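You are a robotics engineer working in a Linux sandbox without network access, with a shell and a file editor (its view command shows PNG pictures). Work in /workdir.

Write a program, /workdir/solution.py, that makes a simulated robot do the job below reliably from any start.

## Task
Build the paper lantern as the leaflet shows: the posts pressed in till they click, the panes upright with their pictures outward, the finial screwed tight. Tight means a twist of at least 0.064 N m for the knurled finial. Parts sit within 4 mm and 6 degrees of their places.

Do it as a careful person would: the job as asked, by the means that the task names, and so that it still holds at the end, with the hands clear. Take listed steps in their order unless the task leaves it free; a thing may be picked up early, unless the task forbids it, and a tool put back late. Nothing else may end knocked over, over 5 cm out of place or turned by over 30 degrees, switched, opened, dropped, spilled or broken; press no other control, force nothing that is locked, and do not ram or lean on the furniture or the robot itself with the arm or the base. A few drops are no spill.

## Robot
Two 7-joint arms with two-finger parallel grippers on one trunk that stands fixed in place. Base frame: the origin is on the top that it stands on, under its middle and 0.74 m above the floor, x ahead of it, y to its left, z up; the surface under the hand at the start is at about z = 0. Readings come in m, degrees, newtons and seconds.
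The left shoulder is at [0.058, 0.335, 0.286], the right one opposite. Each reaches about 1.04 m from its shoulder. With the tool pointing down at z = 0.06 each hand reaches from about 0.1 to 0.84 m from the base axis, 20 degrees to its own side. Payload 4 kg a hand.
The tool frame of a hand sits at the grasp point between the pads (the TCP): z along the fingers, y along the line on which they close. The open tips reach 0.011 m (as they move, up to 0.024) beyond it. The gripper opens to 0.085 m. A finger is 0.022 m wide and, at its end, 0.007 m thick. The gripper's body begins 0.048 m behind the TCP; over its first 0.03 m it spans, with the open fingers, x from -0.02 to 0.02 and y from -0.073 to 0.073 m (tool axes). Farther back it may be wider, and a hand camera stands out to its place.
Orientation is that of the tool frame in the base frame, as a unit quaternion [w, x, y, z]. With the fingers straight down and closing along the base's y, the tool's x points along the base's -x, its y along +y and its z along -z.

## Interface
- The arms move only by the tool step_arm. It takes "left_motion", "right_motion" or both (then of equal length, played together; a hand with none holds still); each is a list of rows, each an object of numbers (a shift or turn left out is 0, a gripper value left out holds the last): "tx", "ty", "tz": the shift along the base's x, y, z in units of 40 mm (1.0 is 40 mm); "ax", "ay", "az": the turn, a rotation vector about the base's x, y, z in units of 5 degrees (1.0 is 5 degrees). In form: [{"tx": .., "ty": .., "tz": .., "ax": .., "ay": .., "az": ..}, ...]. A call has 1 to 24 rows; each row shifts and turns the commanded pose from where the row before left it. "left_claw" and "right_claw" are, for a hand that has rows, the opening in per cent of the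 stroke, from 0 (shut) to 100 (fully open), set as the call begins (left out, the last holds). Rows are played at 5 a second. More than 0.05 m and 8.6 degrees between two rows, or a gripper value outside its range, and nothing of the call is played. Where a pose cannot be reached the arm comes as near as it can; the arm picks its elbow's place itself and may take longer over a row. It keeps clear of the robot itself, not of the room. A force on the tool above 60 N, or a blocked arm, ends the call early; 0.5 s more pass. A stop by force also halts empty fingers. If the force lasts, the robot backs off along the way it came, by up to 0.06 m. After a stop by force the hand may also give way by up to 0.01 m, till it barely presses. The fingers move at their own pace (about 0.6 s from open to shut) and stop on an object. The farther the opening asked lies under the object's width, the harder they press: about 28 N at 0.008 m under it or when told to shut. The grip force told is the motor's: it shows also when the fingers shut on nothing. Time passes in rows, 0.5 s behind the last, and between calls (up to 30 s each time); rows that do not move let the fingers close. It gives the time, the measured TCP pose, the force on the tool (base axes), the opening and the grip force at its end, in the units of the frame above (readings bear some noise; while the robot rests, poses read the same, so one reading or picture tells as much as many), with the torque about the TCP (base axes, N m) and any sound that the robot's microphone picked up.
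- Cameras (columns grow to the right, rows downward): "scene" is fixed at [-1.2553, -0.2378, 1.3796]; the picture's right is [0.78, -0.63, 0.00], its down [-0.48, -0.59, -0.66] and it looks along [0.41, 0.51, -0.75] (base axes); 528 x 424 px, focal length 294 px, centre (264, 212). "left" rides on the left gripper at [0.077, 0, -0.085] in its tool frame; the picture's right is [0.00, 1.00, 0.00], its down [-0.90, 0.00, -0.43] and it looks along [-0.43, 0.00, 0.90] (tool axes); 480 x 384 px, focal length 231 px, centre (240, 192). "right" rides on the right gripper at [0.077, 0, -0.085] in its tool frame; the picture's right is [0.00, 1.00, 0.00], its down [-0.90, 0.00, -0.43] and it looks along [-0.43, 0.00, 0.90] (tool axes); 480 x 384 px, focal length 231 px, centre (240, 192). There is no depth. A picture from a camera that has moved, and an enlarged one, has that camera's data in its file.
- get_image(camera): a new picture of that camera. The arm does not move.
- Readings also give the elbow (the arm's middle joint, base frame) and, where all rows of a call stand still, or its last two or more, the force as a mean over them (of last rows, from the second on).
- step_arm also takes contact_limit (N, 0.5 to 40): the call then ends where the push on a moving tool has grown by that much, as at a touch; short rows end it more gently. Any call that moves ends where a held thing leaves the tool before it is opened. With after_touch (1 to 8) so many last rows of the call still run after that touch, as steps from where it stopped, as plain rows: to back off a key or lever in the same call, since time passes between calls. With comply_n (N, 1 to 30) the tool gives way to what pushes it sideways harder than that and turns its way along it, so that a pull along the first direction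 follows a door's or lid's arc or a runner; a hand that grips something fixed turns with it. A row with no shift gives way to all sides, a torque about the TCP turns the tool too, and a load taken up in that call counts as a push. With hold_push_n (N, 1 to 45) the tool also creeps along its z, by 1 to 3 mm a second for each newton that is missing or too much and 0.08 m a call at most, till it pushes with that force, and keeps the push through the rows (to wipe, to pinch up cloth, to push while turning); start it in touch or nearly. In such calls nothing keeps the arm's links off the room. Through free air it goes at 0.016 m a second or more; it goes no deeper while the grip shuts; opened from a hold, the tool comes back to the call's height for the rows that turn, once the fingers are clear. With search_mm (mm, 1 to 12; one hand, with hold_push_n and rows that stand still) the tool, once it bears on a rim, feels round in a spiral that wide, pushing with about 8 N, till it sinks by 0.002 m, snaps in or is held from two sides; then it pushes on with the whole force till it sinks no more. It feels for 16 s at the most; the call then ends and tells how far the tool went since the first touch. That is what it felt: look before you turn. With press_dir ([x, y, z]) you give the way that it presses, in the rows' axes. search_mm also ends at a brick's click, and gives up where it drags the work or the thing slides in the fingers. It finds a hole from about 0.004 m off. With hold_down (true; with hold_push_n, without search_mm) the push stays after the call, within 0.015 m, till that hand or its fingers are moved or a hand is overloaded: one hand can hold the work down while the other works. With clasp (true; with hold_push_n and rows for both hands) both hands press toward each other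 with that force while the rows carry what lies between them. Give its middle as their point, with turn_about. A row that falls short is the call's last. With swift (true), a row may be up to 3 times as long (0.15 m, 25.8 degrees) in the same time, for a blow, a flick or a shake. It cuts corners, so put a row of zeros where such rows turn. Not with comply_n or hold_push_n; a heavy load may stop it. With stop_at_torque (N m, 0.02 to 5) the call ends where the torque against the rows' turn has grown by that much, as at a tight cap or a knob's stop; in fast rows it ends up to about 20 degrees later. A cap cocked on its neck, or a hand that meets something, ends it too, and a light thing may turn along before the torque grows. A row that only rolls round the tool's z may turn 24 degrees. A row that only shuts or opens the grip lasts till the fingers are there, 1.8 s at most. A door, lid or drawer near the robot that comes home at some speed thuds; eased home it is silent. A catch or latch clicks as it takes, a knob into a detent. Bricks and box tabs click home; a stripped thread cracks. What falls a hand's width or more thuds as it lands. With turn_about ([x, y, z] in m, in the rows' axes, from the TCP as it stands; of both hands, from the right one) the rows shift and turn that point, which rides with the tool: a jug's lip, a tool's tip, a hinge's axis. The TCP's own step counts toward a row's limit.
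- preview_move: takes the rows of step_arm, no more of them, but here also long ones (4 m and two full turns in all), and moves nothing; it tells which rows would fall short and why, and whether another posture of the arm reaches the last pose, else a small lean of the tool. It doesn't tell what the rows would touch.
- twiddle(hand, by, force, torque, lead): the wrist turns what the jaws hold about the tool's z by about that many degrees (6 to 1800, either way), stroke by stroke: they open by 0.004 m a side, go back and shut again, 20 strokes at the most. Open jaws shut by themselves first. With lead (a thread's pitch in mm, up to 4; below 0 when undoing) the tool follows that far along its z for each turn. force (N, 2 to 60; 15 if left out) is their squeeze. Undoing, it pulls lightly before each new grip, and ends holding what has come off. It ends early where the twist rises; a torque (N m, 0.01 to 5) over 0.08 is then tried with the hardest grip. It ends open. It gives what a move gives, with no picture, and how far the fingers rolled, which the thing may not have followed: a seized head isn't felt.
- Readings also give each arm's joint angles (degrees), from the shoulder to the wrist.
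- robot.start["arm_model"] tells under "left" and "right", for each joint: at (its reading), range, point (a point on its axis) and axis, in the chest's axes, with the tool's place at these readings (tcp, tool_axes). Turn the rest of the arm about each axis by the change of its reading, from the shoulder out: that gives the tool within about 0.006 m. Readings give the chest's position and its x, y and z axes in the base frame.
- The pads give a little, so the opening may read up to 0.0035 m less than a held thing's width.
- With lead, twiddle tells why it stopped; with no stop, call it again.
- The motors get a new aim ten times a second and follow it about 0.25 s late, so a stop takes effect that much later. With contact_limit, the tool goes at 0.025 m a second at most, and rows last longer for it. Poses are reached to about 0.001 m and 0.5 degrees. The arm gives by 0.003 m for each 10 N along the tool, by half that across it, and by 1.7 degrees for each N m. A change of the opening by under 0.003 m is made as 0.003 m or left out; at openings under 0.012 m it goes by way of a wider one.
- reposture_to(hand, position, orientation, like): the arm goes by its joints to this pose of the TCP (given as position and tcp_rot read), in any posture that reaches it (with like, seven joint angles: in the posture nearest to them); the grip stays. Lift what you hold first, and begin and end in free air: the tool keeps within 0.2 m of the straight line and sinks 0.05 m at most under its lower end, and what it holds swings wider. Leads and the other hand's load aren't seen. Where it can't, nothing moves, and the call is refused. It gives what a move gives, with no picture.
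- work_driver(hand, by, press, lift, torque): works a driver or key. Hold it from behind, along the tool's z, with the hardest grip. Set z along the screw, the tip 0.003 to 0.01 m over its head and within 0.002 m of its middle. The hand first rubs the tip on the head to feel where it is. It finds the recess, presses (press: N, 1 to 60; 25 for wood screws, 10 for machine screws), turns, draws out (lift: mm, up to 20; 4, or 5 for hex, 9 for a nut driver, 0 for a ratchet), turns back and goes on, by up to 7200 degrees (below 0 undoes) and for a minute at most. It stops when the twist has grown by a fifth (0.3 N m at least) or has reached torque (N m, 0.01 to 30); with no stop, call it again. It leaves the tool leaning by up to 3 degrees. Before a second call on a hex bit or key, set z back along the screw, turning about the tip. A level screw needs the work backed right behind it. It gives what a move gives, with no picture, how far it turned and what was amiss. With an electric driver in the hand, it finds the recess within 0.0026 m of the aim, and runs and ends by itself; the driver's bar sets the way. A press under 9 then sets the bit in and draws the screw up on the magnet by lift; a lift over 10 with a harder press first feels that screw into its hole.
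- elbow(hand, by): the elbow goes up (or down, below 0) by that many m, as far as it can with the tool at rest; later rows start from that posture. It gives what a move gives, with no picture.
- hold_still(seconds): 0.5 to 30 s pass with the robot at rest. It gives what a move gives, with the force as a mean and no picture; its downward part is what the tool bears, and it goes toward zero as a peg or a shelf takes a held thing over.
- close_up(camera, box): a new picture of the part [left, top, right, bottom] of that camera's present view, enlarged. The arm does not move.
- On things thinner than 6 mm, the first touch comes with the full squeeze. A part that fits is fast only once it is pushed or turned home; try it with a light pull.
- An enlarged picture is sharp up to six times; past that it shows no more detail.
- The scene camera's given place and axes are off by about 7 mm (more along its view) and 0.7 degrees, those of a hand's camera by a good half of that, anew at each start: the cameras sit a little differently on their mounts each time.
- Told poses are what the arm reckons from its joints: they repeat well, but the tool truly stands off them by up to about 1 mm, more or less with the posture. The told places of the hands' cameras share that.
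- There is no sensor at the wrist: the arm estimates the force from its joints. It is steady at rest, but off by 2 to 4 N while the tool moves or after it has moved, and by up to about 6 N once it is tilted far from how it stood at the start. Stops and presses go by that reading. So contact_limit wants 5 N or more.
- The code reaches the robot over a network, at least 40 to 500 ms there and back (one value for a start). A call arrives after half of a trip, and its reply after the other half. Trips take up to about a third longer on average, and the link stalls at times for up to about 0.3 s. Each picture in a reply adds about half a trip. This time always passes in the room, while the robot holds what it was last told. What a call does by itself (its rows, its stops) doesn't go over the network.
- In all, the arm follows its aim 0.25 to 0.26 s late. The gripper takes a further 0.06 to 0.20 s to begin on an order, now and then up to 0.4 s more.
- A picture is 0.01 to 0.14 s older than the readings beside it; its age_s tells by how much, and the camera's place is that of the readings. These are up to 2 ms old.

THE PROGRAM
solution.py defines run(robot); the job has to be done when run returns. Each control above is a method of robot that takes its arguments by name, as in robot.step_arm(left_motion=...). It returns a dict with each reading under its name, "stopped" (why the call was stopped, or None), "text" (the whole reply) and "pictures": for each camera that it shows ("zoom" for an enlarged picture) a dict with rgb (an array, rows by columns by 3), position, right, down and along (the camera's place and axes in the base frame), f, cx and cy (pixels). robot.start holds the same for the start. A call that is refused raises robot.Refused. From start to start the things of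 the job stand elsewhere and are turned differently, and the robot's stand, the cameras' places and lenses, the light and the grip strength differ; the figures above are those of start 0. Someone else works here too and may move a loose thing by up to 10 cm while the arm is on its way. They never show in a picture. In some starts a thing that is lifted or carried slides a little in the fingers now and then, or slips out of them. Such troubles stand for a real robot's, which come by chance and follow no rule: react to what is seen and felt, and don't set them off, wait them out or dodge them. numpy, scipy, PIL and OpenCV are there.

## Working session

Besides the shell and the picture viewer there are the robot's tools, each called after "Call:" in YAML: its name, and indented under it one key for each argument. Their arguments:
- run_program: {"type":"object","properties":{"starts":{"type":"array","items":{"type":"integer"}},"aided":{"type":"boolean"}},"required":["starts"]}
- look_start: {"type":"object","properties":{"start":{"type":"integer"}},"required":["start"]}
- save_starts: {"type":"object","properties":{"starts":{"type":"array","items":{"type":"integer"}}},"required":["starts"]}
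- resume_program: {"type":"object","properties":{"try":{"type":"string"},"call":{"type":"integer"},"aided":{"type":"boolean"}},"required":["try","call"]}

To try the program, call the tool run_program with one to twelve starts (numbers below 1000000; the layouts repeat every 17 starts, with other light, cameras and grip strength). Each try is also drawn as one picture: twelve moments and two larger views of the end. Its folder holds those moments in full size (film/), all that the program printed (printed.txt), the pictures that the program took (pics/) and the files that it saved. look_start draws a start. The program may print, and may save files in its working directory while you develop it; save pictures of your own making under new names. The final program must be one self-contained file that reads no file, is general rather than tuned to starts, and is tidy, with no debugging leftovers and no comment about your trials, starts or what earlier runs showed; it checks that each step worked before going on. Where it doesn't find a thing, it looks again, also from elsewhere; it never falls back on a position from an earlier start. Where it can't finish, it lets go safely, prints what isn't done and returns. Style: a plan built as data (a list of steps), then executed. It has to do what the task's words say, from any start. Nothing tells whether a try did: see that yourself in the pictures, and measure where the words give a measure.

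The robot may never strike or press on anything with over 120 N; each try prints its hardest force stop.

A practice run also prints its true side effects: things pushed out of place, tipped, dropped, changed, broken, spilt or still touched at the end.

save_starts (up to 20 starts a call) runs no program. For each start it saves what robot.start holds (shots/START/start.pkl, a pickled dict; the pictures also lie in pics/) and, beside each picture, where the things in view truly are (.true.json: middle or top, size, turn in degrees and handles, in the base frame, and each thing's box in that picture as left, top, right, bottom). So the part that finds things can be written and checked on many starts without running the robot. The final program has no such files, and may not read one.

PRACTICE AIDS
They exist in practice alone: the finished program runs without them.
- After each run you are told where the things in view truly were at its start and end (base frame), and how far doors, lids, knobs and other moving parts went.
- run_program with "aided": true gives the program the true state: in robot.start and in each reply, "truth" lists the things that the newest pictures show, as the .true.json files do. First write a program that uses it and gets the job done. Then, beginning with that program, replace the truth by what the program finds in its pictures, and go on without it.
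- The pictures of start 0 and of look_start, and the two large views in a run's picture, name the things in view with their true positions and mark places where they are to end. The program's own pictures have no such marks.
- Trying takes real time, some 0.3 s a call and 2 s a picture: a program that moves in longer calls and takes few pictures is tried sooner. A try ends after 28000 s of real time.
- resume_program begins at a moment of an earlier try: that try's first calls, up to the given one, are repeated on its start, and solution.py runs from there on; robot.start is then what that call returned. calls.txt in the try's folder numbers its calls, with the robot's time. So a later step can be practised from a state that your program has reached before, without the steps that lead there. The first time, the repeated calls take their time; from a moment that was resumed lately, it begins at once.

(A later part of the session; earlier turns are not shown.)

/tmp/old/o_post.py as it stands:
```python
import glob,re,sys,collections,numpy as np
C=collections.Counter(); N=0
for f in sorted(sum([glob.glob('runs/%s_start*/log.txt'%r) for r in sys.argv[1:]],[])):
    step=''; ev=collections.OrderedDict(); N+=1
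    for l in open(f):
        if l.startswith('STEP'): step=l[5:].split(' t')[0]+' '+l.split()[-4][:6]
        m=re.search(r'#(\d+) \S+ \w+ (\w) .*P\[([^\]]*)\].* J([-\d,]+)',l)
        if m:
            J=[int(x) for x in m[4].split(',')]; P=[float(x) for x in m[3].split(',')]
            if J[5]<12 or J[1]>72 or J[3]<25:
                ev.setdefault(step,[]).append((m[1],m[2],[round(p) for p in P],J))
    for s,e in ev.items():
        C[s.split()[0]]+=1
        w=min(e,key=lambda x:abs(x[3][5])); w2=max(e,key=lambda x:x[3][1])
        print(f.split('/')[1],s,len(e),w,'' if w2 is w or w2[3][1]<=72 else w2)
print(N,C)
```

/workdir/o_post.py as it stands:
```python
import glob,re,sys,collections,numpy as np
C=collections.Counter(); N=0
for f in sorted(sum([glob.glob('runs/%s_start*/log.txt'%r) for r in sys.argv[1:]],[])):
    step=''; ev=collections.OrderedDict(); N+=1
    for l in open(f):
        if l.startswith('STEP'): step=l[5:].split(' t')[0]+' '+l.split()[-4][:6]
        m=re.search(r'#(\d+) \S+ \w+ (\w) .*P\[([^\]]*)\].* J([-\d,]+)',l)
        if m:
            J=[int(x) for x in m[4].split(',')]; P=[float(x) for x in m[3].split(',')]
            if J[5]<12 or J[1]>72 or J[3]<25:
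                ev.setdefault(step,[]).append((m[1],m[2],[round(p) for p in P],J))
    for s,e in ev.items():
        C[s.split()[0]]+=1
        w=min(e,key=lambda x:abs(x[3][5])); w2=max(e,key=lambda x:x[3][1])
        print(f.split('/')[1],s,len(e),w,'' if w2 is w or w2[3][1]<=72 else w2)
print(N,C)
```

Call:
run_program:
  starts: [272,274,275,276,277,278,279,281,282,283,284,287]
  aided: true

```text
start 272: the program ran to its end; ended at 1004 s after 611 calls; force stops 0; side effects: none; picture: runs/040_start272/film.png
truly, at the start (base frame, m): battery tea light middle [0.337, 0.007, 0.019], turned 74.0 degrees; star pane middle [0.427, 0.345, 0.058], turned -157.0 degrees; tree pane middle [0.291, 0.368, 0.058], turned -157.0 degrees; moon pane middle [0.398, 0.413, 0.058], turned -157.0 degrees; house pane middle [0.323, 0.294, 0.058], turned -157.0 degrees; lantern roof middle [0.211, -0.069, 0.029], turned -117.0 degrees; grooved post middle [0.075, 0.158, 0.069], turned -120.0 degrees; grooved post middle [0.127, 0.128, 0.069], turned -120.0 degrees; grooved post middle [0.045, 0.106, 0.069], turned -120.0 degrees; grooved post middle [0.097, 0.076, 0.069], turned -120.0 degrees; knurled finial middle [0.209, -0.229, 0.012], turned 171.0 degrees; leaflet middle [0.483, -0.088, 0.133], turned -135.0 degrees; lantern base middle [0.283, 0.141, 0.013], turned -135.0 degrees; pane rack middle [0.359, 0.356, 0.011], turned -157.0 degrees; post rack middle [0.086, 0.117, 0.011], turned -120.0 degrees; folded pink t-shirt middle [0.689, 0.209, 0.031], turned 46.0 degrees
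truly, at the end (base frame, m): battery tea light middle [0.283, 0.143, 0.039], turned 29.0 degrees; star pane middle [0.252, 0.173, 0.078], turned -135.0 degrees; tree pane middle [0.25, 0.11, 0.078], turned -45.0 degrees; moon pane middle [0.315, 0.173, 0.078], turned 135.0 degrees; house pane middle [0.315, 0.109, 0.078], turned 45.0 degrees; lantern roof middle [0.283, 0.141, 0.153], turned -135.0 degrees; grooved post middle [0.283, 0.205, 0.073], turned -135.0 degrees; grooved post middle [0.219, 0.142, 0.073], turned -135.0 degrees; grooved post middle [0.346, 0.141, 0.073], turned -135.0 degrees; grooved post middle [0.283, 0.078, 0.073], turned -136.0 degrees; knurled finial middle [0.283, 0.141, 0.188], turned -123.0 degrees
The lantern is built.

start 274: the program ran to its end; ended at 1344 s after 667 calls; force stops 0; side effects: none; picture: runs/040_start274/film.png
truly, at the start (base frame, m): battery tea light middle [0.421, -0.313, 0.019], turned 31.0 degrees; star pane middle [0.301, 0.34, 0.058], turned -75.0 degrees; tree pane middle [0.26, 0.208, 0.058], turned -75.0 degrees; house pane middle [0.337, 0.229, 0.058], turned -75.0 degrees; lantern roof middle [0.405, -0.2, 0.029], turned -90.0 degrees; grooved post middle [0.196, -0.26, 0.069], turned -67.0 degrees; grooved post middle [0.251, -0.236, 0.069], turned -67.0 degrees; grooved post middle [0.22, -0.315, 0.069], turned -67.0 degrees; grooved post middle [0.275, -0.291, 0.069], turned -67.0 degrees; knurled finial middle [0.43, 0.017, 0.012], turned 55.0 degrees; leaflet middle [0.604, -0.02, 0.133], turned -90.0 degrees; lantern base middle [0.3, 0.0, 0.013], turned -90.0 degrees; folded pink t-shirt middle [0.539, 0.335, 0.031], turned 91.0 degrees; post rack middle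 [0.236, -0.275, 0.011], turned -67.0 degrees; pane rack middle [0.281, 0.274, 0.011], turned -75.0 degrees; folded pink t-shirt middle [0.54, 0.344, 0.01], turned 89.0 degrees
truly, at the end (base frame, m): battery tea light middle [0.301, 0.0, 0.039], turned 31.0 degrees; star pane middle [0.256, 0.0, 0.078], turned -90.0 degrees; tree pane middle [0.3, -0.045, 0.078], turned 0.0 degrees; moon pane middle [0.301, 0.046, 0.078], turned 180.0 degrees; house pane middle [0.345, 0.001, 0.078], turned 90.0 degrees; lantern roof middle [0.3, 0.001, 0.153], turned -90.0 degrees; grooved post middle [0.345, -0.045, 0.073], turned -90.0 degrees; grooved post middle [0.255, -0.045, 0.073], turned -90.0 degrees; grooved post middle [0.255, 0.045, 0.073], turned 0.0 degrees; grooved post middle [0.345, 0.045, 0.073], turned -90.0 degrees; knurled finial middle [0.3, 0.001, 0.188], turned -47.0 degrees; teal pen cap middle [0.501, -0.674, 0.036], turned 90.0 degrees; pink t-shirt middle [0.528, 0.684, 0.03], its own corners (two of the hem, then the upper outer ends) [[0.563, 0.672, 0.002], [0.554, 0.614, 0.002], [0.573, 0.651, 0.023], [0.494, 0.683, 0.002]], the middle of its top edge [0.496, 0.62, 0.002], 21% lying open
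standing the finial up: the finial has left the fingers
sliding in the star pane: the star pane has left the fingers
putting on the roof: the roof has left the fingers
The lantern is built.

start 275: the program ran to its end; ended at 979 s after 557 calls; force stops 0; side effects: none; picture: runs/040_start275/film.png
truly, at the start (base frame, m): battery tea light middle [0.123, 0.056, 0.019], turned -147.0 degrees; star pane middle [0.365, 0.336, 0.058], turned -94.0 degrees; tree pane middle [0.284, 0.225, 0.058], turned -94.0 degrees; moon pane middle [0.291, 0.341, 0.058], turned -94.0 degrees; house pane middle [0.364, 0.22, 0.058], turned -94.0 degrees; lantern roof middle [0.365, -0.213, 0.029], turned -105.0 degrees; grooved post middle [0.177, -0.227, 0.069], turned -103.0 degrees; grooved post middle [0.235, -0.241, 0.069], turned -103.0 degrees; grooved post middle [0.163, -0.286, 0.069], turned -103.0 degrees; grooved post middle [0.222, -0.299, 0.069], turned -103.0 degrees; knurled finial middle [0.407, -0.074, 0.012], turned -117.0 degrees; leaflet middle [0.604, -0.02, 0.133], turned -90.0 degrees; lantern base middle [0.3, 0.0, 0.013], turned -90.0 degrees; pane rack middle [0.324, 0.28, 0.011], turned -94.0 degrees; folded pink t-shirt middle [0.539, 0.335, 0.031], turned 91.0 degrees; post rack middle [0.199, -0.263, 0.011], turned -103.0 degrees
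truly, at the end (base frame, m): battery tea light middle [0.3, 0.0, 0.039], turned 124.0 degrees; star pane middle [0.256, -0.001, 0.078], turned -90.0 degrees; tree pane middle [0.301, -0.045, 0.078], turned 0.0 degrees; moon pane middle [0.301, 0.045, 0.078], turned 180.0 degrees; house pane middle [0.345, 0.001, 0.078], turned 90.0 degrees; lantern roof middle [0.3, 0.001, 0.153], turned -89.0 degrees; grooved post middle [0.255, 0.045, 0.073], turned -89.0 degrees; grooved post middle [0.255, -0.045, 0.073], turned -90.0 degrees; grooved post middle [0.345, -0.045, 0.073], turned 0.0 degrees; grooved post middle [0.345, 0.045, 0.073], turned -90.0 degrees; knurled finial middle [0.3, 0.001, 0.188], turned 119.0 degrees; teal pen cap middle [0.501, -0.674, 0.036], turned 90.0 degrees
The lantern is built.

start 276: the program ran to its end; ended at 997 s after 549 calls; force stops 0; side effects: none; picture: runs/040_start276/film.png
truly, at the start (base frame, m): battery tea light middle [0.424, -0.031, 0.019], turned 100.0 degrees; star pane middle [0.246, 0.296, 0.058], turned -85.0 degrees; tree pane middle [0.182, 0.174, 0.058], turned -85.0 degrees; moon pane middle [0.172, 0.289, 0.058], turned -85.0 degrees; house pane middle [0.262, 0.181, 0.058], turned -85.0 degrees; lantern roof middle [0.414, -0.256, 0.029], turned -87.0 degrees; grooved post middle [0.239, -0.281, 0.069], turned -83.0 degrees; grooved post middle [0.299, -0.274, 0.069], turned -83.0 degrees; grooved post middle [0.246, -0.34, 0.069], turned -83.0 degrees; grooved post middle [0.306, -0.333, 0.069], turned -83.0 degrees; leaflet middle [0.604, -0.02, 0.133], turned -90.0 degrees; lantern base middle [0.3, 0.0, 0.013], turned -90.0 degrees; post rack middle [0.272, -0.307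, 0.011], turned -83.0 degrees; folded pink t-shirt middle [0.539, 0.335, 0.031], turned 91.0 degrees; pane rack middle [0.214, 0.235, 0.011], turned -85.0 degrees; folded pink t-shirt middle [0.54, 0.344, 0.01], turned 89.0 degrees
truly, at the end (base frame, m): battery tea light middle [0.301, 0.0, 0.039], turned 100.0 degrees; star pane middle [0.254, 0.0, 0.078], turned -90.0 degrees; tree pane middle [0.299, -0.045, 0.078], turned 0.0 degrees; moon pane middle [0.3, 0.046, 0.078], turned -180.0 degrees; house pane middle [0.344, 0.001, 0.078], turned 90.0 degrees; lantern roof middle [0.3, 0.0, 0.153], turned -89.0 degrees; grooved post middle [0.345, 0.045, 0.073], turned -90.0 degrees; grooved post middle [0.345, -0.045, 0.073], turned -88.0 degrees; grooved post middle [0.255, -0.045, 0.073], turned -90.0 degrees; grooved post middle [0.255, 0.045, 0.073], turned -90.0 degrees; teal pen cap middle [0.501, -0.674, 0.036], turned 90.0 degrees; pink t-shirt middle [0.528, 0.684, 0.03], its own corners (two of the hem, then the upper outer ends) [[0.563, 0.672, 0.002], [0.554, 0.614, 0.002], [0.573, 0.651, 0.023], [0.494, 0.683, 0.002]], the middle of its top edge [0.496, 0.62, 0.002], 21% lying open
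The lantern is built.

start 277: the program ran to its end; ended at 1154 s after 574 calls; force stops 0; side effects: none; picture: runs/040_start277/film.png
truly, at the start (base frame, m): battery tea light middle [0.253, -0.354, 0.019], turned -79.0 degrees; star pane middle [0.281, 0.302, 0.058], turned -101.0 degrees; tree pane middle [0.186, 0.202, 0.058], turned -101.0 degrees; moon pane middle [0.208, 0.316, 0.058], turned -101.0 degrees; lantern roof middle [0.417, -0.19, 0.029], turned 179.0 degrees; grooved post middle [0.301, -0.228, 0.069], turned -122.0 degrees; grooved post middle [0.219, -0.247, 0.069], turned -122.0 degrees; grooved post middle [0.269, -0.279, 0.069], turned -122.0 degrees; leaflet middle [0.593, -0.025, 0.133], turned -90.0 degrees; lantern base middle [0.3, 0.0, 0.013], turned -90.0 degrees; post rack middle [0.26, -0.237, 0.011], turned -122.0 degrees; teal pen cap middle [0.501, -0.674, 0.036], turned 90.0 degrees; folded pink t-shirt middle [0.539, 0.335, 0.031], turned 91.0 degrees; brass ring middle [0.56, -0.674, 0.016], turned 90.0 degrees; pane rack middle [0.233, 0.252, 0.011], turned -101.0 degrees; folded pink t-shirt middle [0.54, 0.344, 0.01], turned 89.0 degrees
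truly, at the end (base frame, m): battery tea light middle [0.301, 0.001, 0.039], turned -78.0 degrees; star pane middle [0.256, 0.001, 0.078], turned -90.0 degrees; tree pane middle [0.3, -0.045, 0.078], turned 0.0 degrees; moon pane middle [0.299, 0.046, 0.078], turned 180.0 degrees; house pane middle [0.345, 0.0, 0.078], turned 90.0 degrees; lantern roof middle [0.3, -0.001, 0.153], turned 180.0 degrees; grooved post middle [0.255, -0.045, 0.073], turned -90.0 degrees; grooved post middle [0.345, -0.045, 0.073], turned -90.0 degrees; grooved post middle [0.345, 0.045, 0.073], turned -90.0 degrees; grooved post middle [0.255, 0.045, 0.073], turned -180.0 degrees; knurled finial middle [0.3, -0.001, 0.188], turned -70.0 degrees; teal pen cap middle [0.501, -0.674, 0.036], turned 90.0 degrees; pink t-shirt middle [0.528, 0.684, 0.03], its own corners (two of the hem, then the upper outer ends) [[0.563, 0.672, 0.002], [0.554, 0.614, 0.002], [0.573, 0.651, 0.023], [0.494, 0.683, 0.002]], the middle of its top edge [0.496, 0.62, 0.002], 21% lying open
The lantern is built.

start 278: the program ran to its end; ended at 972 s after 544 calls; force stops 0; side effects: none; picture: runs/040_start278/film.png
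truly, at the start (base frame, m): star pane middle [0.288, 0.358, 0.058], turned -98.0 degrees; tree pane middle [0.198, 0.253, 0.058], turned -98.0 degrees; moon pane middle [0.214, 0.368, 0.058], turned -98.0 degrees; house pane middle [0.277, 0.242, 0.058], turned -98.0 degrees; lantern roof middle [0.35, -0.175, 0.029], turned -80.0 degrees; grooved post middle [0.059, -0.129, 0.069], turned -73.0 degrees; grooved post middle [0.116, -0.111, 0.069], turned -73.0 degrees; grooved post middle [0.134, -0.168, 0.069], turned -73.0 degrees; knurled finial middle [0.366, 0.077, 0.012], turned -53.0 degrees; leaflet middle [0.554, 0.03, 0.133], turned -90.0 degrees; folded pink t-shirt middle [0.489, 0.385, 0.031], turned 91.0 degrees; folded pink t-shirt middle [0.49, 0.393, 0.01], turned 89.0 degrees; lantern base middle [0.25, 0.05, 0.013], turned -90.0 degrees; pane rack middle [0.243, 0.306, 0.011], turned -98.0 degrees; post rack middle [0.097, -0.148, 0.011], turned -73.0 degrees
truly, at the end (base frame, m): battery tea light middle [0.251, 0.05, 0.039], turned 179.0 degrees; star pane middle [0.206, 0.051, 0.078], turned -90.0 degrees; tree pane middle [0.249, 0.005, 0.078], turned 0.0 degrees; moon pane middle [0.251, 0.096, 0.078], turned 180.0 degrees; house pane middle [0.295, 0.049, 0.078], turned 90.0 degrees; lantern roof middle [0.25, 0.05, 0.153], turned -89.0 degrees; grooved post middle [0.295, 0.005, 0.073], turned -90.0 degrees; grooved post middle [0.205, 0.095, 0.073], turned -90.0 degrees; grooved post middle [0.295, 0.095, 0.073], turned -90.0 degrees; grooved post middle [0.205, 0.005, 0.073], turned -90.0 degrees; knurled finial middle [0.25, 0.05, 0.188], turned 152.0 degrees; teal pen cap middle [0.451, -0.624, 0.036], turned 90.0 degrees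; brass ring middle [0.51, -0.624, 0.016], turned 90.0 degrees; peg board middle [0.48, -0.65, 0.012], turned 90.0 degrees; pink t-shirt middle [0.479, 0.733, 0.03], its own corners (two of the hem, then the upper outer ends) [[0.514, 0.722, 0.002], [0.504, 0.664, 0.002], [0.523, 0.701, 0.023], [0.444, 0.733, 0.002]], the middle of its top edge [0.446, 0.67, 0.002], 21% lying open; leaflet middle [0.246, -0.835, 0.133], turned 90.0 degrees
The lantern is built.

start 279: the program ran to its end; ended at 1132 s after 536 calls; force stops 0; side effects: none; picture: runs/040_start279/film.png
truly, at the start (base frame, m): battery tea light middle [0.38, -0.123, 0.019], turned 150.0 degrees; star pane middle [0.278, 0.317, 0.058], turned -58.0 degrees; tree pane middle [0.276, 0.179, 0.058], turned -58.0 degrees; moon pane middle [0.215, 0.278, 0.058], turned -58.0 degrees; house pane middle [0.344, 0.221, 0.058], turned -58.0 degrees; lantern roof middle [0.424, -0.25, 0.029], turned -83.0 degrees; grooved post middle [0.253, -0.238, 0.069], turned -107.0 degrees; grooved post middle [0.31, -0.256, 0.069], turned -107.0 degrees; grooved post middle [0.235, -0.295, 0.069], turned -107.0 degrees; grooved post middle [0.292, -0.313, 0.069], turned -107.0 degrees; leaflet middle [0.604, -0.02, 0.133], turned -90.0 degrees; lantern base middle [0.3, 0.0, 0.013], turned -90.0 degrees; pane rack middle [0.277, 0.248, 0.011], turned -58.0 degrees; folded pink t-shirt middle [0.539, 0.335, 0.031], turned 91.0 degrees; post rack middle [0.272, -0.275, 0.011], turned -107.0 degrees; folded pink t-shirt middle [0.54, 0.344, 0.01], turned 89.0 degrees
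truly, at the end (base frame, m): battery tea light middle [0.301, 0.0, 0.039], turned -175.0 degrees; star pane middle [0.256, -0.001, 0.078], turned -90.0 degrees; tree pane middle [0.301, -0.045, 0.078], turned 0.0 degrees; moon pane middle [0.301, 0.046, 0.078], turned 180.0 degrees; house pane middle [0.345, 0.001, 0.078], turned 90.0 degrees; lantern roof middle [0.3, 0.001, 0.153], turned -89.0 degrees; grooved post middle [0.255, 0.045, 0.073], turned -90.0 degrees; grooved post middle [0.255, -0.045, 0.073], turned -90.0 degrees; grooved post middle [0.345, -0.045, 0.073], turned -89.0 degrees; grooved post middle [0.345, 0.045, 0.073], turned -90.0 degrees; knurled finial middle [0.3, 0.001, 0.188], turned 62.0 degrees; teal pen cap middle [0.501, -0.674, 0.036], turned 90.0 degrees; pink t-shirt middle [0.528, 0.684, 0.03], its own corners (two of the hem, then the upper outer ends) [[0.563, 0.672, 0.002], [0.554, 0.614, 0.002], [0.573, 0.651, 0.023], [0.494, 0.683, 0.002]], the middle of its top edge [0.496, 0.62, 0.002], 21% lying open
The lantern is built.

start 281: the program ran to its end; ended at 973 s after 536 calls; force stops 0; side effects: none; picture: runs/040_start281/film.png
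truly, at the start (base frame, m): battery tea light middle [0.423, -0.183, 0.019], turned 80.0 degrees; star pane middle [0.204, 0.207, 0.058], turned -64.0 degrees; tree pane middle [0.189, 0.07, 0.058], turned -64.0 degrees; moon pane middle [0.137, 0.174, 0.058], turned -64.0 degrees; house pane middle [0.26, 0.105, 0.058], turned -64.0 degrees; lantern roof middle [0.413, -0.332, 0.029], turned -170.0 degrees; grooved post middle [0.201, -0.294, 0.069], turned -63.0 degrees; grooved post middle [0.254, -0.267, 0.069], turned -63.0 degrees; grooved post middle [0.228, -0.347, 0.069], turned -63.0 degrees; grooved post middle [0.281, -0.32, 0.069], turned -63.0 degrees; knurled finial middle [0.253, -0.437, 0.012], turned -125.0 degrees; lantern base middle [0.3, -0.1, 0.013], turned -90.0 degrees; leaflet middle [0.604, -0.12, 0.133], turned -90.0 degrees; pane rack middle [0.196, 0.138, 0.011], turned -64.0 degrees; post rack middle [0.241, -0.307, 0.011], turned -63.0 degrees; teal pen cap middle [0.501, -0.774, 0.036], turned 90.0 degrees
truly, at the end (base frame, m): battery tea light middle [0.3, -0.101, 0.039], turned 50.0 degrees; star pane middle [0.255, -0.1, 0.078], turned -90.0 degrees; tree pane middle [0.301, -0.146, 0.078], turned 0.0 degrees; moon pane middle [0.3, -0.055, 0.078], turned 180.0 degrees; house pane middle [0.345, -0.099, 0.078], turned 90.0 degrees; lantern roof middle [0.3, -0.1, 0.153], turned -179.0 degrees; grooved post middle [0.255, -0.145, 0.073], turned -90.0 degrees; grooved post middle [0.255, -0.055, 0.073], turned -90.0 degrees; grooved post middle [0.345, -0.055, 0.073], turned -90.0 degrees; grooved post middle [0.345, -0.145, 0.073], turned -90.0 degrees; pink t-shirt middle [0.529, 0.583, 0.03], its own corners (two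 of the hem, then the upper outer ends) [[0.564, 0.572, 0.002], [0.554, 0.514, 0.002], [0.573, 0.551, 0.023], [0.494, 0.583, 0.002]], the middle of its top edge [0.496, 0.52, 0.002], 21% lying open; teal pen cap middle [0.501, -0.774, 0.036], turned 90.0 degrees
The lantern is built.

start 282: the program ran to its end; ended at 1024 s after 543 calls; force stops 0; side effects: none; picture: runs/040_start282/film.png
truly, at the start (base frame, m): battery tea light middle [0.446, -0.02, 0.019], turned 62.0 degrees; star pane middle [0.246, 0.321, 0.058], turned -74.0 degrees; tree pane middle [0.207, 0.189, 0.058], turned -74.0 degrees; moon pane middle [0.175, 0.301, 0.058], turned -74.0 degrees; house pane middle [0.284, 0.212, 0.058], turned -74.0 degrees; lantern roof middle [0.42, -0.251, 0.029], turned -89.0 degrees; grooved post middle [0.308, -0.161, 0.069], turned -110.0 degrees; grooved post middle [0.231, -0.197, 0.069], turned -110.0 degrees; grooved post middle [0.288, -0.217, 0.069], turned -110.0 degrees; leaflet middle [0.604, -0.02, 0.133], turned -90.0 degrees; folded pink t-shirt middle [0.539, 0.335, 0.031], turned 91.0 degrees; post rack middle [0.27, -0.179, 0.011], turned -110.0 degrees; folded pink t-shirt middle [0.54, 0.344, 0.01], turned 89.0 degrees; pane rack middle [0.227, 0.255, 0.011], turned -74.0 degrees; lantern base middle [0.3, 0.0, 0.013], turned -90.0 degrees
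truly, at the end (base frame, m): battery tea light middle [0.3, 0.001, 0.039], turned 92.0 degrees; star pane middle [0.255, 0.001, 0.078], turned -90.0 degrees; tree pane middle [0.299, -0.044, 0.078], turned 0.0 degrees; moon pane middle [0.3, 0.046, 0.078], turned 180.0 degrees; house pane middle [0.345, 0.001, 0.078], turned 90.0 degrees; lantern roof middle [0.301, 0.001, 0.153], turned -90.0 degrees; grooved post middle [0.255, -0.045, 0.073], turned -90.0 degrees; grooved post middle [0.345, -0.045, 0.073], turned -90.0 degrees; grooved post middle [0.345, 0.045, 0.073], turned -90.0 degrees; grooved post middle [0.255, 0.045, 0.073], turned -90.0 degrees; knurled finial middle [0.301, 0.001, 0.188], turned 89.0 degrees; teal pen cap middle [0.501, -0.674, 0.036], turned 90.0 degrees; pink t-shirt middle [0.528, 0.684, 0.03], its own corners (two of the hem, then the upper outer ends) [[0.563, 0.672, 0.002], [0.554, 0.614, 0.002], [0.573, 0.651, 0.023], [0.494, 0.683, 0.002]], the middle of its top edge [0.496, 0.62, 0.002], 21% lying open
The lantern is built.

start 283: the program ran to its end; ended at 1112 s after 518 calls; force stops 0; side effects: none; picture: runs/040_start283/film.png
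truly, at the start (base frame, m): battery tea light middle [0.195, 0.117, 0.019], turned -164.0 degrees; star pane middle [0.27, 0.354, 0.058], turned -67.0 degrees; moon pane middle [0.202, 0.326, 0.058], turned -67.0 degrees; house pane middle [0.321, 0.25, 0.058], turned -67.0 degrees; lantern roof middle [0.411, -0.245, 0.029], turned -162.0 degrees; grooved post middle [0.162, -0.122, 0.069], turned -78.0 degrees; grooved post middle [0.221, -0.11, 0.069], turned -78.0 degrees; grooved post middle [0.175, -0.181, 0.069], turned -78.0 degrees; grooved post middle [0.234, -0.168, 0.069], turned -78.0 degrees; knurled finial middle [0.436, 0.02, 0.012], turned -177.0 degrees; folded pink t-shirt middle [0.539, 0.335, 0.031], turned 91.0 degrees; folded pink t-shirt middle [0.54, 0.344, 0.01], turned 89.0 degrees; leaflet middle [0.604, -0.02, 0.133], turned -90.0 degrees; pane rack middle [0.259, 0.287, 0.011], turned -67.0 degrees; lantern base middle [0.3, 0.0, 0.013], turned -90.0 degrees; post rack middle [0.198, -0.145, 0.011], turned -78.0 degrees
truly, at the end (base frame, m): battery tea light middle [0.3, 0.001, 0.039], turned -165.0 degrees; star pane middle [0.255, -0.001, 0.078], turned -90.0 degrees; tree pane middle [0.301, -0.045, 0.078], turned 0.0 degrees; moon pane middle [0.3, 0.046, 0.078], turned -180.0 degrees; house pane middle [0.345, -0.001, 0.078], turned 90.0 degrees; lantern roof middle [0.299, -0.001, 0.153], turned -180.0 degrees; grooved post middle [0.255, -0.045, 0.073], turned -90.0 degrees; grooved post middle [0.345, -0.045, 0.073], turned -90.0 degrees; grooved post middle [0.255, 0.045, 0.073], turned -90.0 degrees; grooved post middle [0.345, 0.045, 0.073], turned -90.0 degrees; knurled finial middle [0.299, -0.001, 0.188],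 turned -76.0 degrees; teal pen cap middle [0.501, -0.674, 0.036], turned 90.0 degrees; pink t-shirt middle [0.528, 0.684, 0.03], its own corners (two of the hem, then the upper outer ends) [[0.563, 0.672, 0.002], [0.554, 0.614, 0.002], [0.573, 0.651, 0.023], [0.494, 0.683, 0.002]], the middle of its top edge [0.496, 0.62, 0.002], 21% lying open
The lantern is built.

start 284: the program ran to its end; ended at 1114 s after 556 calls; force stops 0; side effects: none; picture: runs/040_start284/film.png
truly, at the start (base frame, m): battery tea light middle [0.175, 0.151, 0.019], turned 156.0 degrees; star pane middle [0.326, 0.373, 0.058], turned -94.0 degrees; tree pane middle [0.244, 0.262, 0.058], turned -94.0 degrees; house pane middle [0.324, 0.256, 0.058], turned -94.0 degrees; lantern roof middle [0.402, -0.109, 0.029], turned -88.0 degrees; grooved post middle [0.123, -0.08, 0.069], turned -62.0 degrees; grooved post middle [0.176, -0.052, 0.069], turned -62.0 degrees; grooved post middle [0.151, -0.133, 0.069], turned -62.0 degrees; grooved post middle [0.204, -0.105, 0.069], turned -62.0 degrees; knurled finial middle [0.459, 0.114, 0.012], turned -163.0 degrees; folded pink t-shirt middle [0.539, 0.435, 0.031], turned 91.0 degrees; folded pink t-shirt middle [0.54, 0.443, 0.01], turned 89.0 degrees; pane rack middle [0.285, 0.317, 0.011], turned -94.0 degrees; lantern base middle [0.3, 0.1, 0.013], turned -90.0 degrees; leaflet middle [0.604, 0.08, 0.133], turned -90.0 degrees; post rack middle [0.163, -0.093, 0.011], turned -62.0 degrees
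truly, at the end (base frame, m): battery tea light middle [0.3, 0.101, 0.039], turned 65.0 degrees; star pane middle [0.255, 0.099, 0.078], turned -90.0 degrees; tree pane middle [0.3, 0.055, 0.078], turned 0.0 degrees; moon pane middle [0.3, 0.144, 0.078], turned -180.0 degrees; house pane middle [0.345, 0.1, 0.078], turned 90.0 degrees; lantern roof middle [0.299, 0.099, 0.153], turned -90.0 degrees; grooved post middle [0.255, 0.055, 0.073], turned -90.0 degrees; grooved post middle [0.345, 0.055, 0.073], turned -90.0 degrees; grooved post middle [0.345, 0.145, 0.073], turned -90.0 degrees; grooved post middle [0.255, 0.145, 0.073], turned -90.0 degrees; knurled finial middle [0.299, 0.099, 0.188], turned 31.0 degrees; teal pen cap middle [0.501, -0.574, 0.036], turned 90.0 degrees; leaflet middle [0.296, -0.785, 0.133], turned 90.0 degrees; folded pink t-shirt middle [0.539, 0.435, 0.031], turned 91.0 degrees; peg board middle [0.53, -0.6, 0.012], turned 90.0 degrees; brass ring middle [0.56, -0.574, 0.016], turned 90.0 degrees
The lantern is built.

start 287: the program ran to its end; ended at 922 s after 537 calls; force stops 0; side effects: none; picture: runs/040_start287/film.png
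truly, at the start (base frame, m): battery tea light middle [0.39, -0.076, 0.019], turned 7.0 degrees; tree pane middle [0.119, -0.025, 0.058], turned -122.0 degrees; house pane middle [0.187, -0.068, 0.058], turned -122.0 degrees; lantern roof middle [0.43, -0.446, 0.029], turned -89.0 degrees; grooved post middle [0.258, -0.369, 0.069], turned -110.0 degrees; grooved post middle [0.314, -0.39, 0.069], turned -110.0 degrees; grooved post middle [0.237, -0.425, 0.069], turned -110.0 degrees; grooved post middle [0.293, -0.446, 0.069], turned -110.0 degrees; knurled finial middle [0.284, -0.596, 0.012], turned -95.0 degrees; leaflet middle [0.604, -0.22, 0.133], turned -90.0 degrees; folded pink t-shirt middle [0.539, 0.135, 0.031], turned 91.0 degrees; folded pink t-shirt middle [0.54, 0.144, 0.01], turned 89.0 degrees; lantern base middle [0.3, -0.2, 0.013], turned -90.0 degrees; post rack middle [0.275, -0.408, 0.011], turned -110.0 degrees; teal pen cap middle [0.501, -0.874, 0.036], turned 90.0 degrees; pane rack middle [0.182, 0.004, 0.011], turned -122.0 degrees
truly, at the end (base frame, m): battery tea light middle [0.301, -0.201, 0.039], turned -22.0 degrees; star pane middle [0.256, -0.201, 0.078], turned -90.0 degrees; tree pane middle [0.299, -0.245, 0.078], turned 0.0 degrees; moon pane middle [0.299, -0.155, 0.078], turned -180.0 degrees; house pane middle [0.344, -0.199, 0.078], turned 90.0 degrees; lantern roof middle [0.3, -0.2, 0.153], turned -89.0 degrees; grooved post middle [0.345, -0.155, 0.073], turned -90.0 degrees; grooved post middle [0.345, -0.245, 0.073], turned -89.0 degrees; grooved post middle [0.255, -0.155, 0.073], turned -90.0 degrees; grooved post middle [0.255, -0.245, 0.073], turned -90.0 degrees; knurled finial middle [0.3, -0.2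, 0.188], turned -162.0 degrees; pink t-shirt middle [0.529, 0.484, 0.03], its own corners (two of the hem, then the upper outer ends) [[0.563, 0.472, 0.002], [0.554, 0.414, 0.002], [0.573, 0.451, 0.023], [0.494, 0.483, 0.002]], the middle of its top edge [0.496, 0.42, 0.002], 21% lying open; teal pen cap middle [0.501, -0.874, 0.036], turned 90.0 degrees
The lantern is built.
```

```bash
cd /workdir && ls && python3 chk.py 040; grep -l leant runs/040*/log.txt; python3 o_post.py 040 | tail -30
```

```text
build.sh
chain.sh
chk.py
cstat.py
dat.py
devtail.py
dv.py
e.py
ed.py
lc.sh
lg.sh
lib0.py
log.txt
mm.py
mont.py
my
o_234.py
o_cal.py
o_chain.py
o_col.py
o_exp.py
o_f2.py
o_feas.py
o_fig.py
o_fin.py
o_fin2.py
o_flip.py
o_gr.py
o_jump.py
o_lay.py
o_lost.py
o_map.py
o_mc.py
o_meas.py
o_over.py
o_post.py
o_shape.py
o_shape2.py
o_side.py
o_slips.py
o_sur.py
o_tea.py
o_top.py
o_tpl.py
o_up.py
o_up2.py
o_way.py
off.py
pics
runs
shots
solution.py
src
start0
t_survey.py
tab.py
tile.py
tr.py
040_start272 L0 ['t1004'] OK []
040_start274 L2 ['t1344'] OK ['the finial has left the fingers', 'the star pane has left the fingers', 'the roof has left the fingers']
040_start275 L3 ['t978'] OK []
040_start276 L4 ['t997'] OK []
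040_start277 L5 ['t1154'] OK []
040_start278 L6 ['t972'] OK []
040_start279 L7 ['t1132'] OK []
040_start281 L9 ['t973'] OK []
040_start282 L10 ['t1024'] OK []
040_start283 L11 ['t1112'] OK []
040_start284 L12 ['t1114'] OK []
040_start287 L15 ['t922'] OK []
040_start274 standing up 1 ('183', 'r', [440, 166, 67], [7, 62, -49, 101, 25, 5, 40]) 
040_start278 standing up 1 ('97', 'l', [445, -372, 100], [-80, -77, -118, 73, -37, 9, -32]) 
040_start284 standing up 7 ('86', 'r', [400, 95, 76], [-82, -52, -134, 118, -11, -8, -46]) 
12 Counter({'standing': 3})
```

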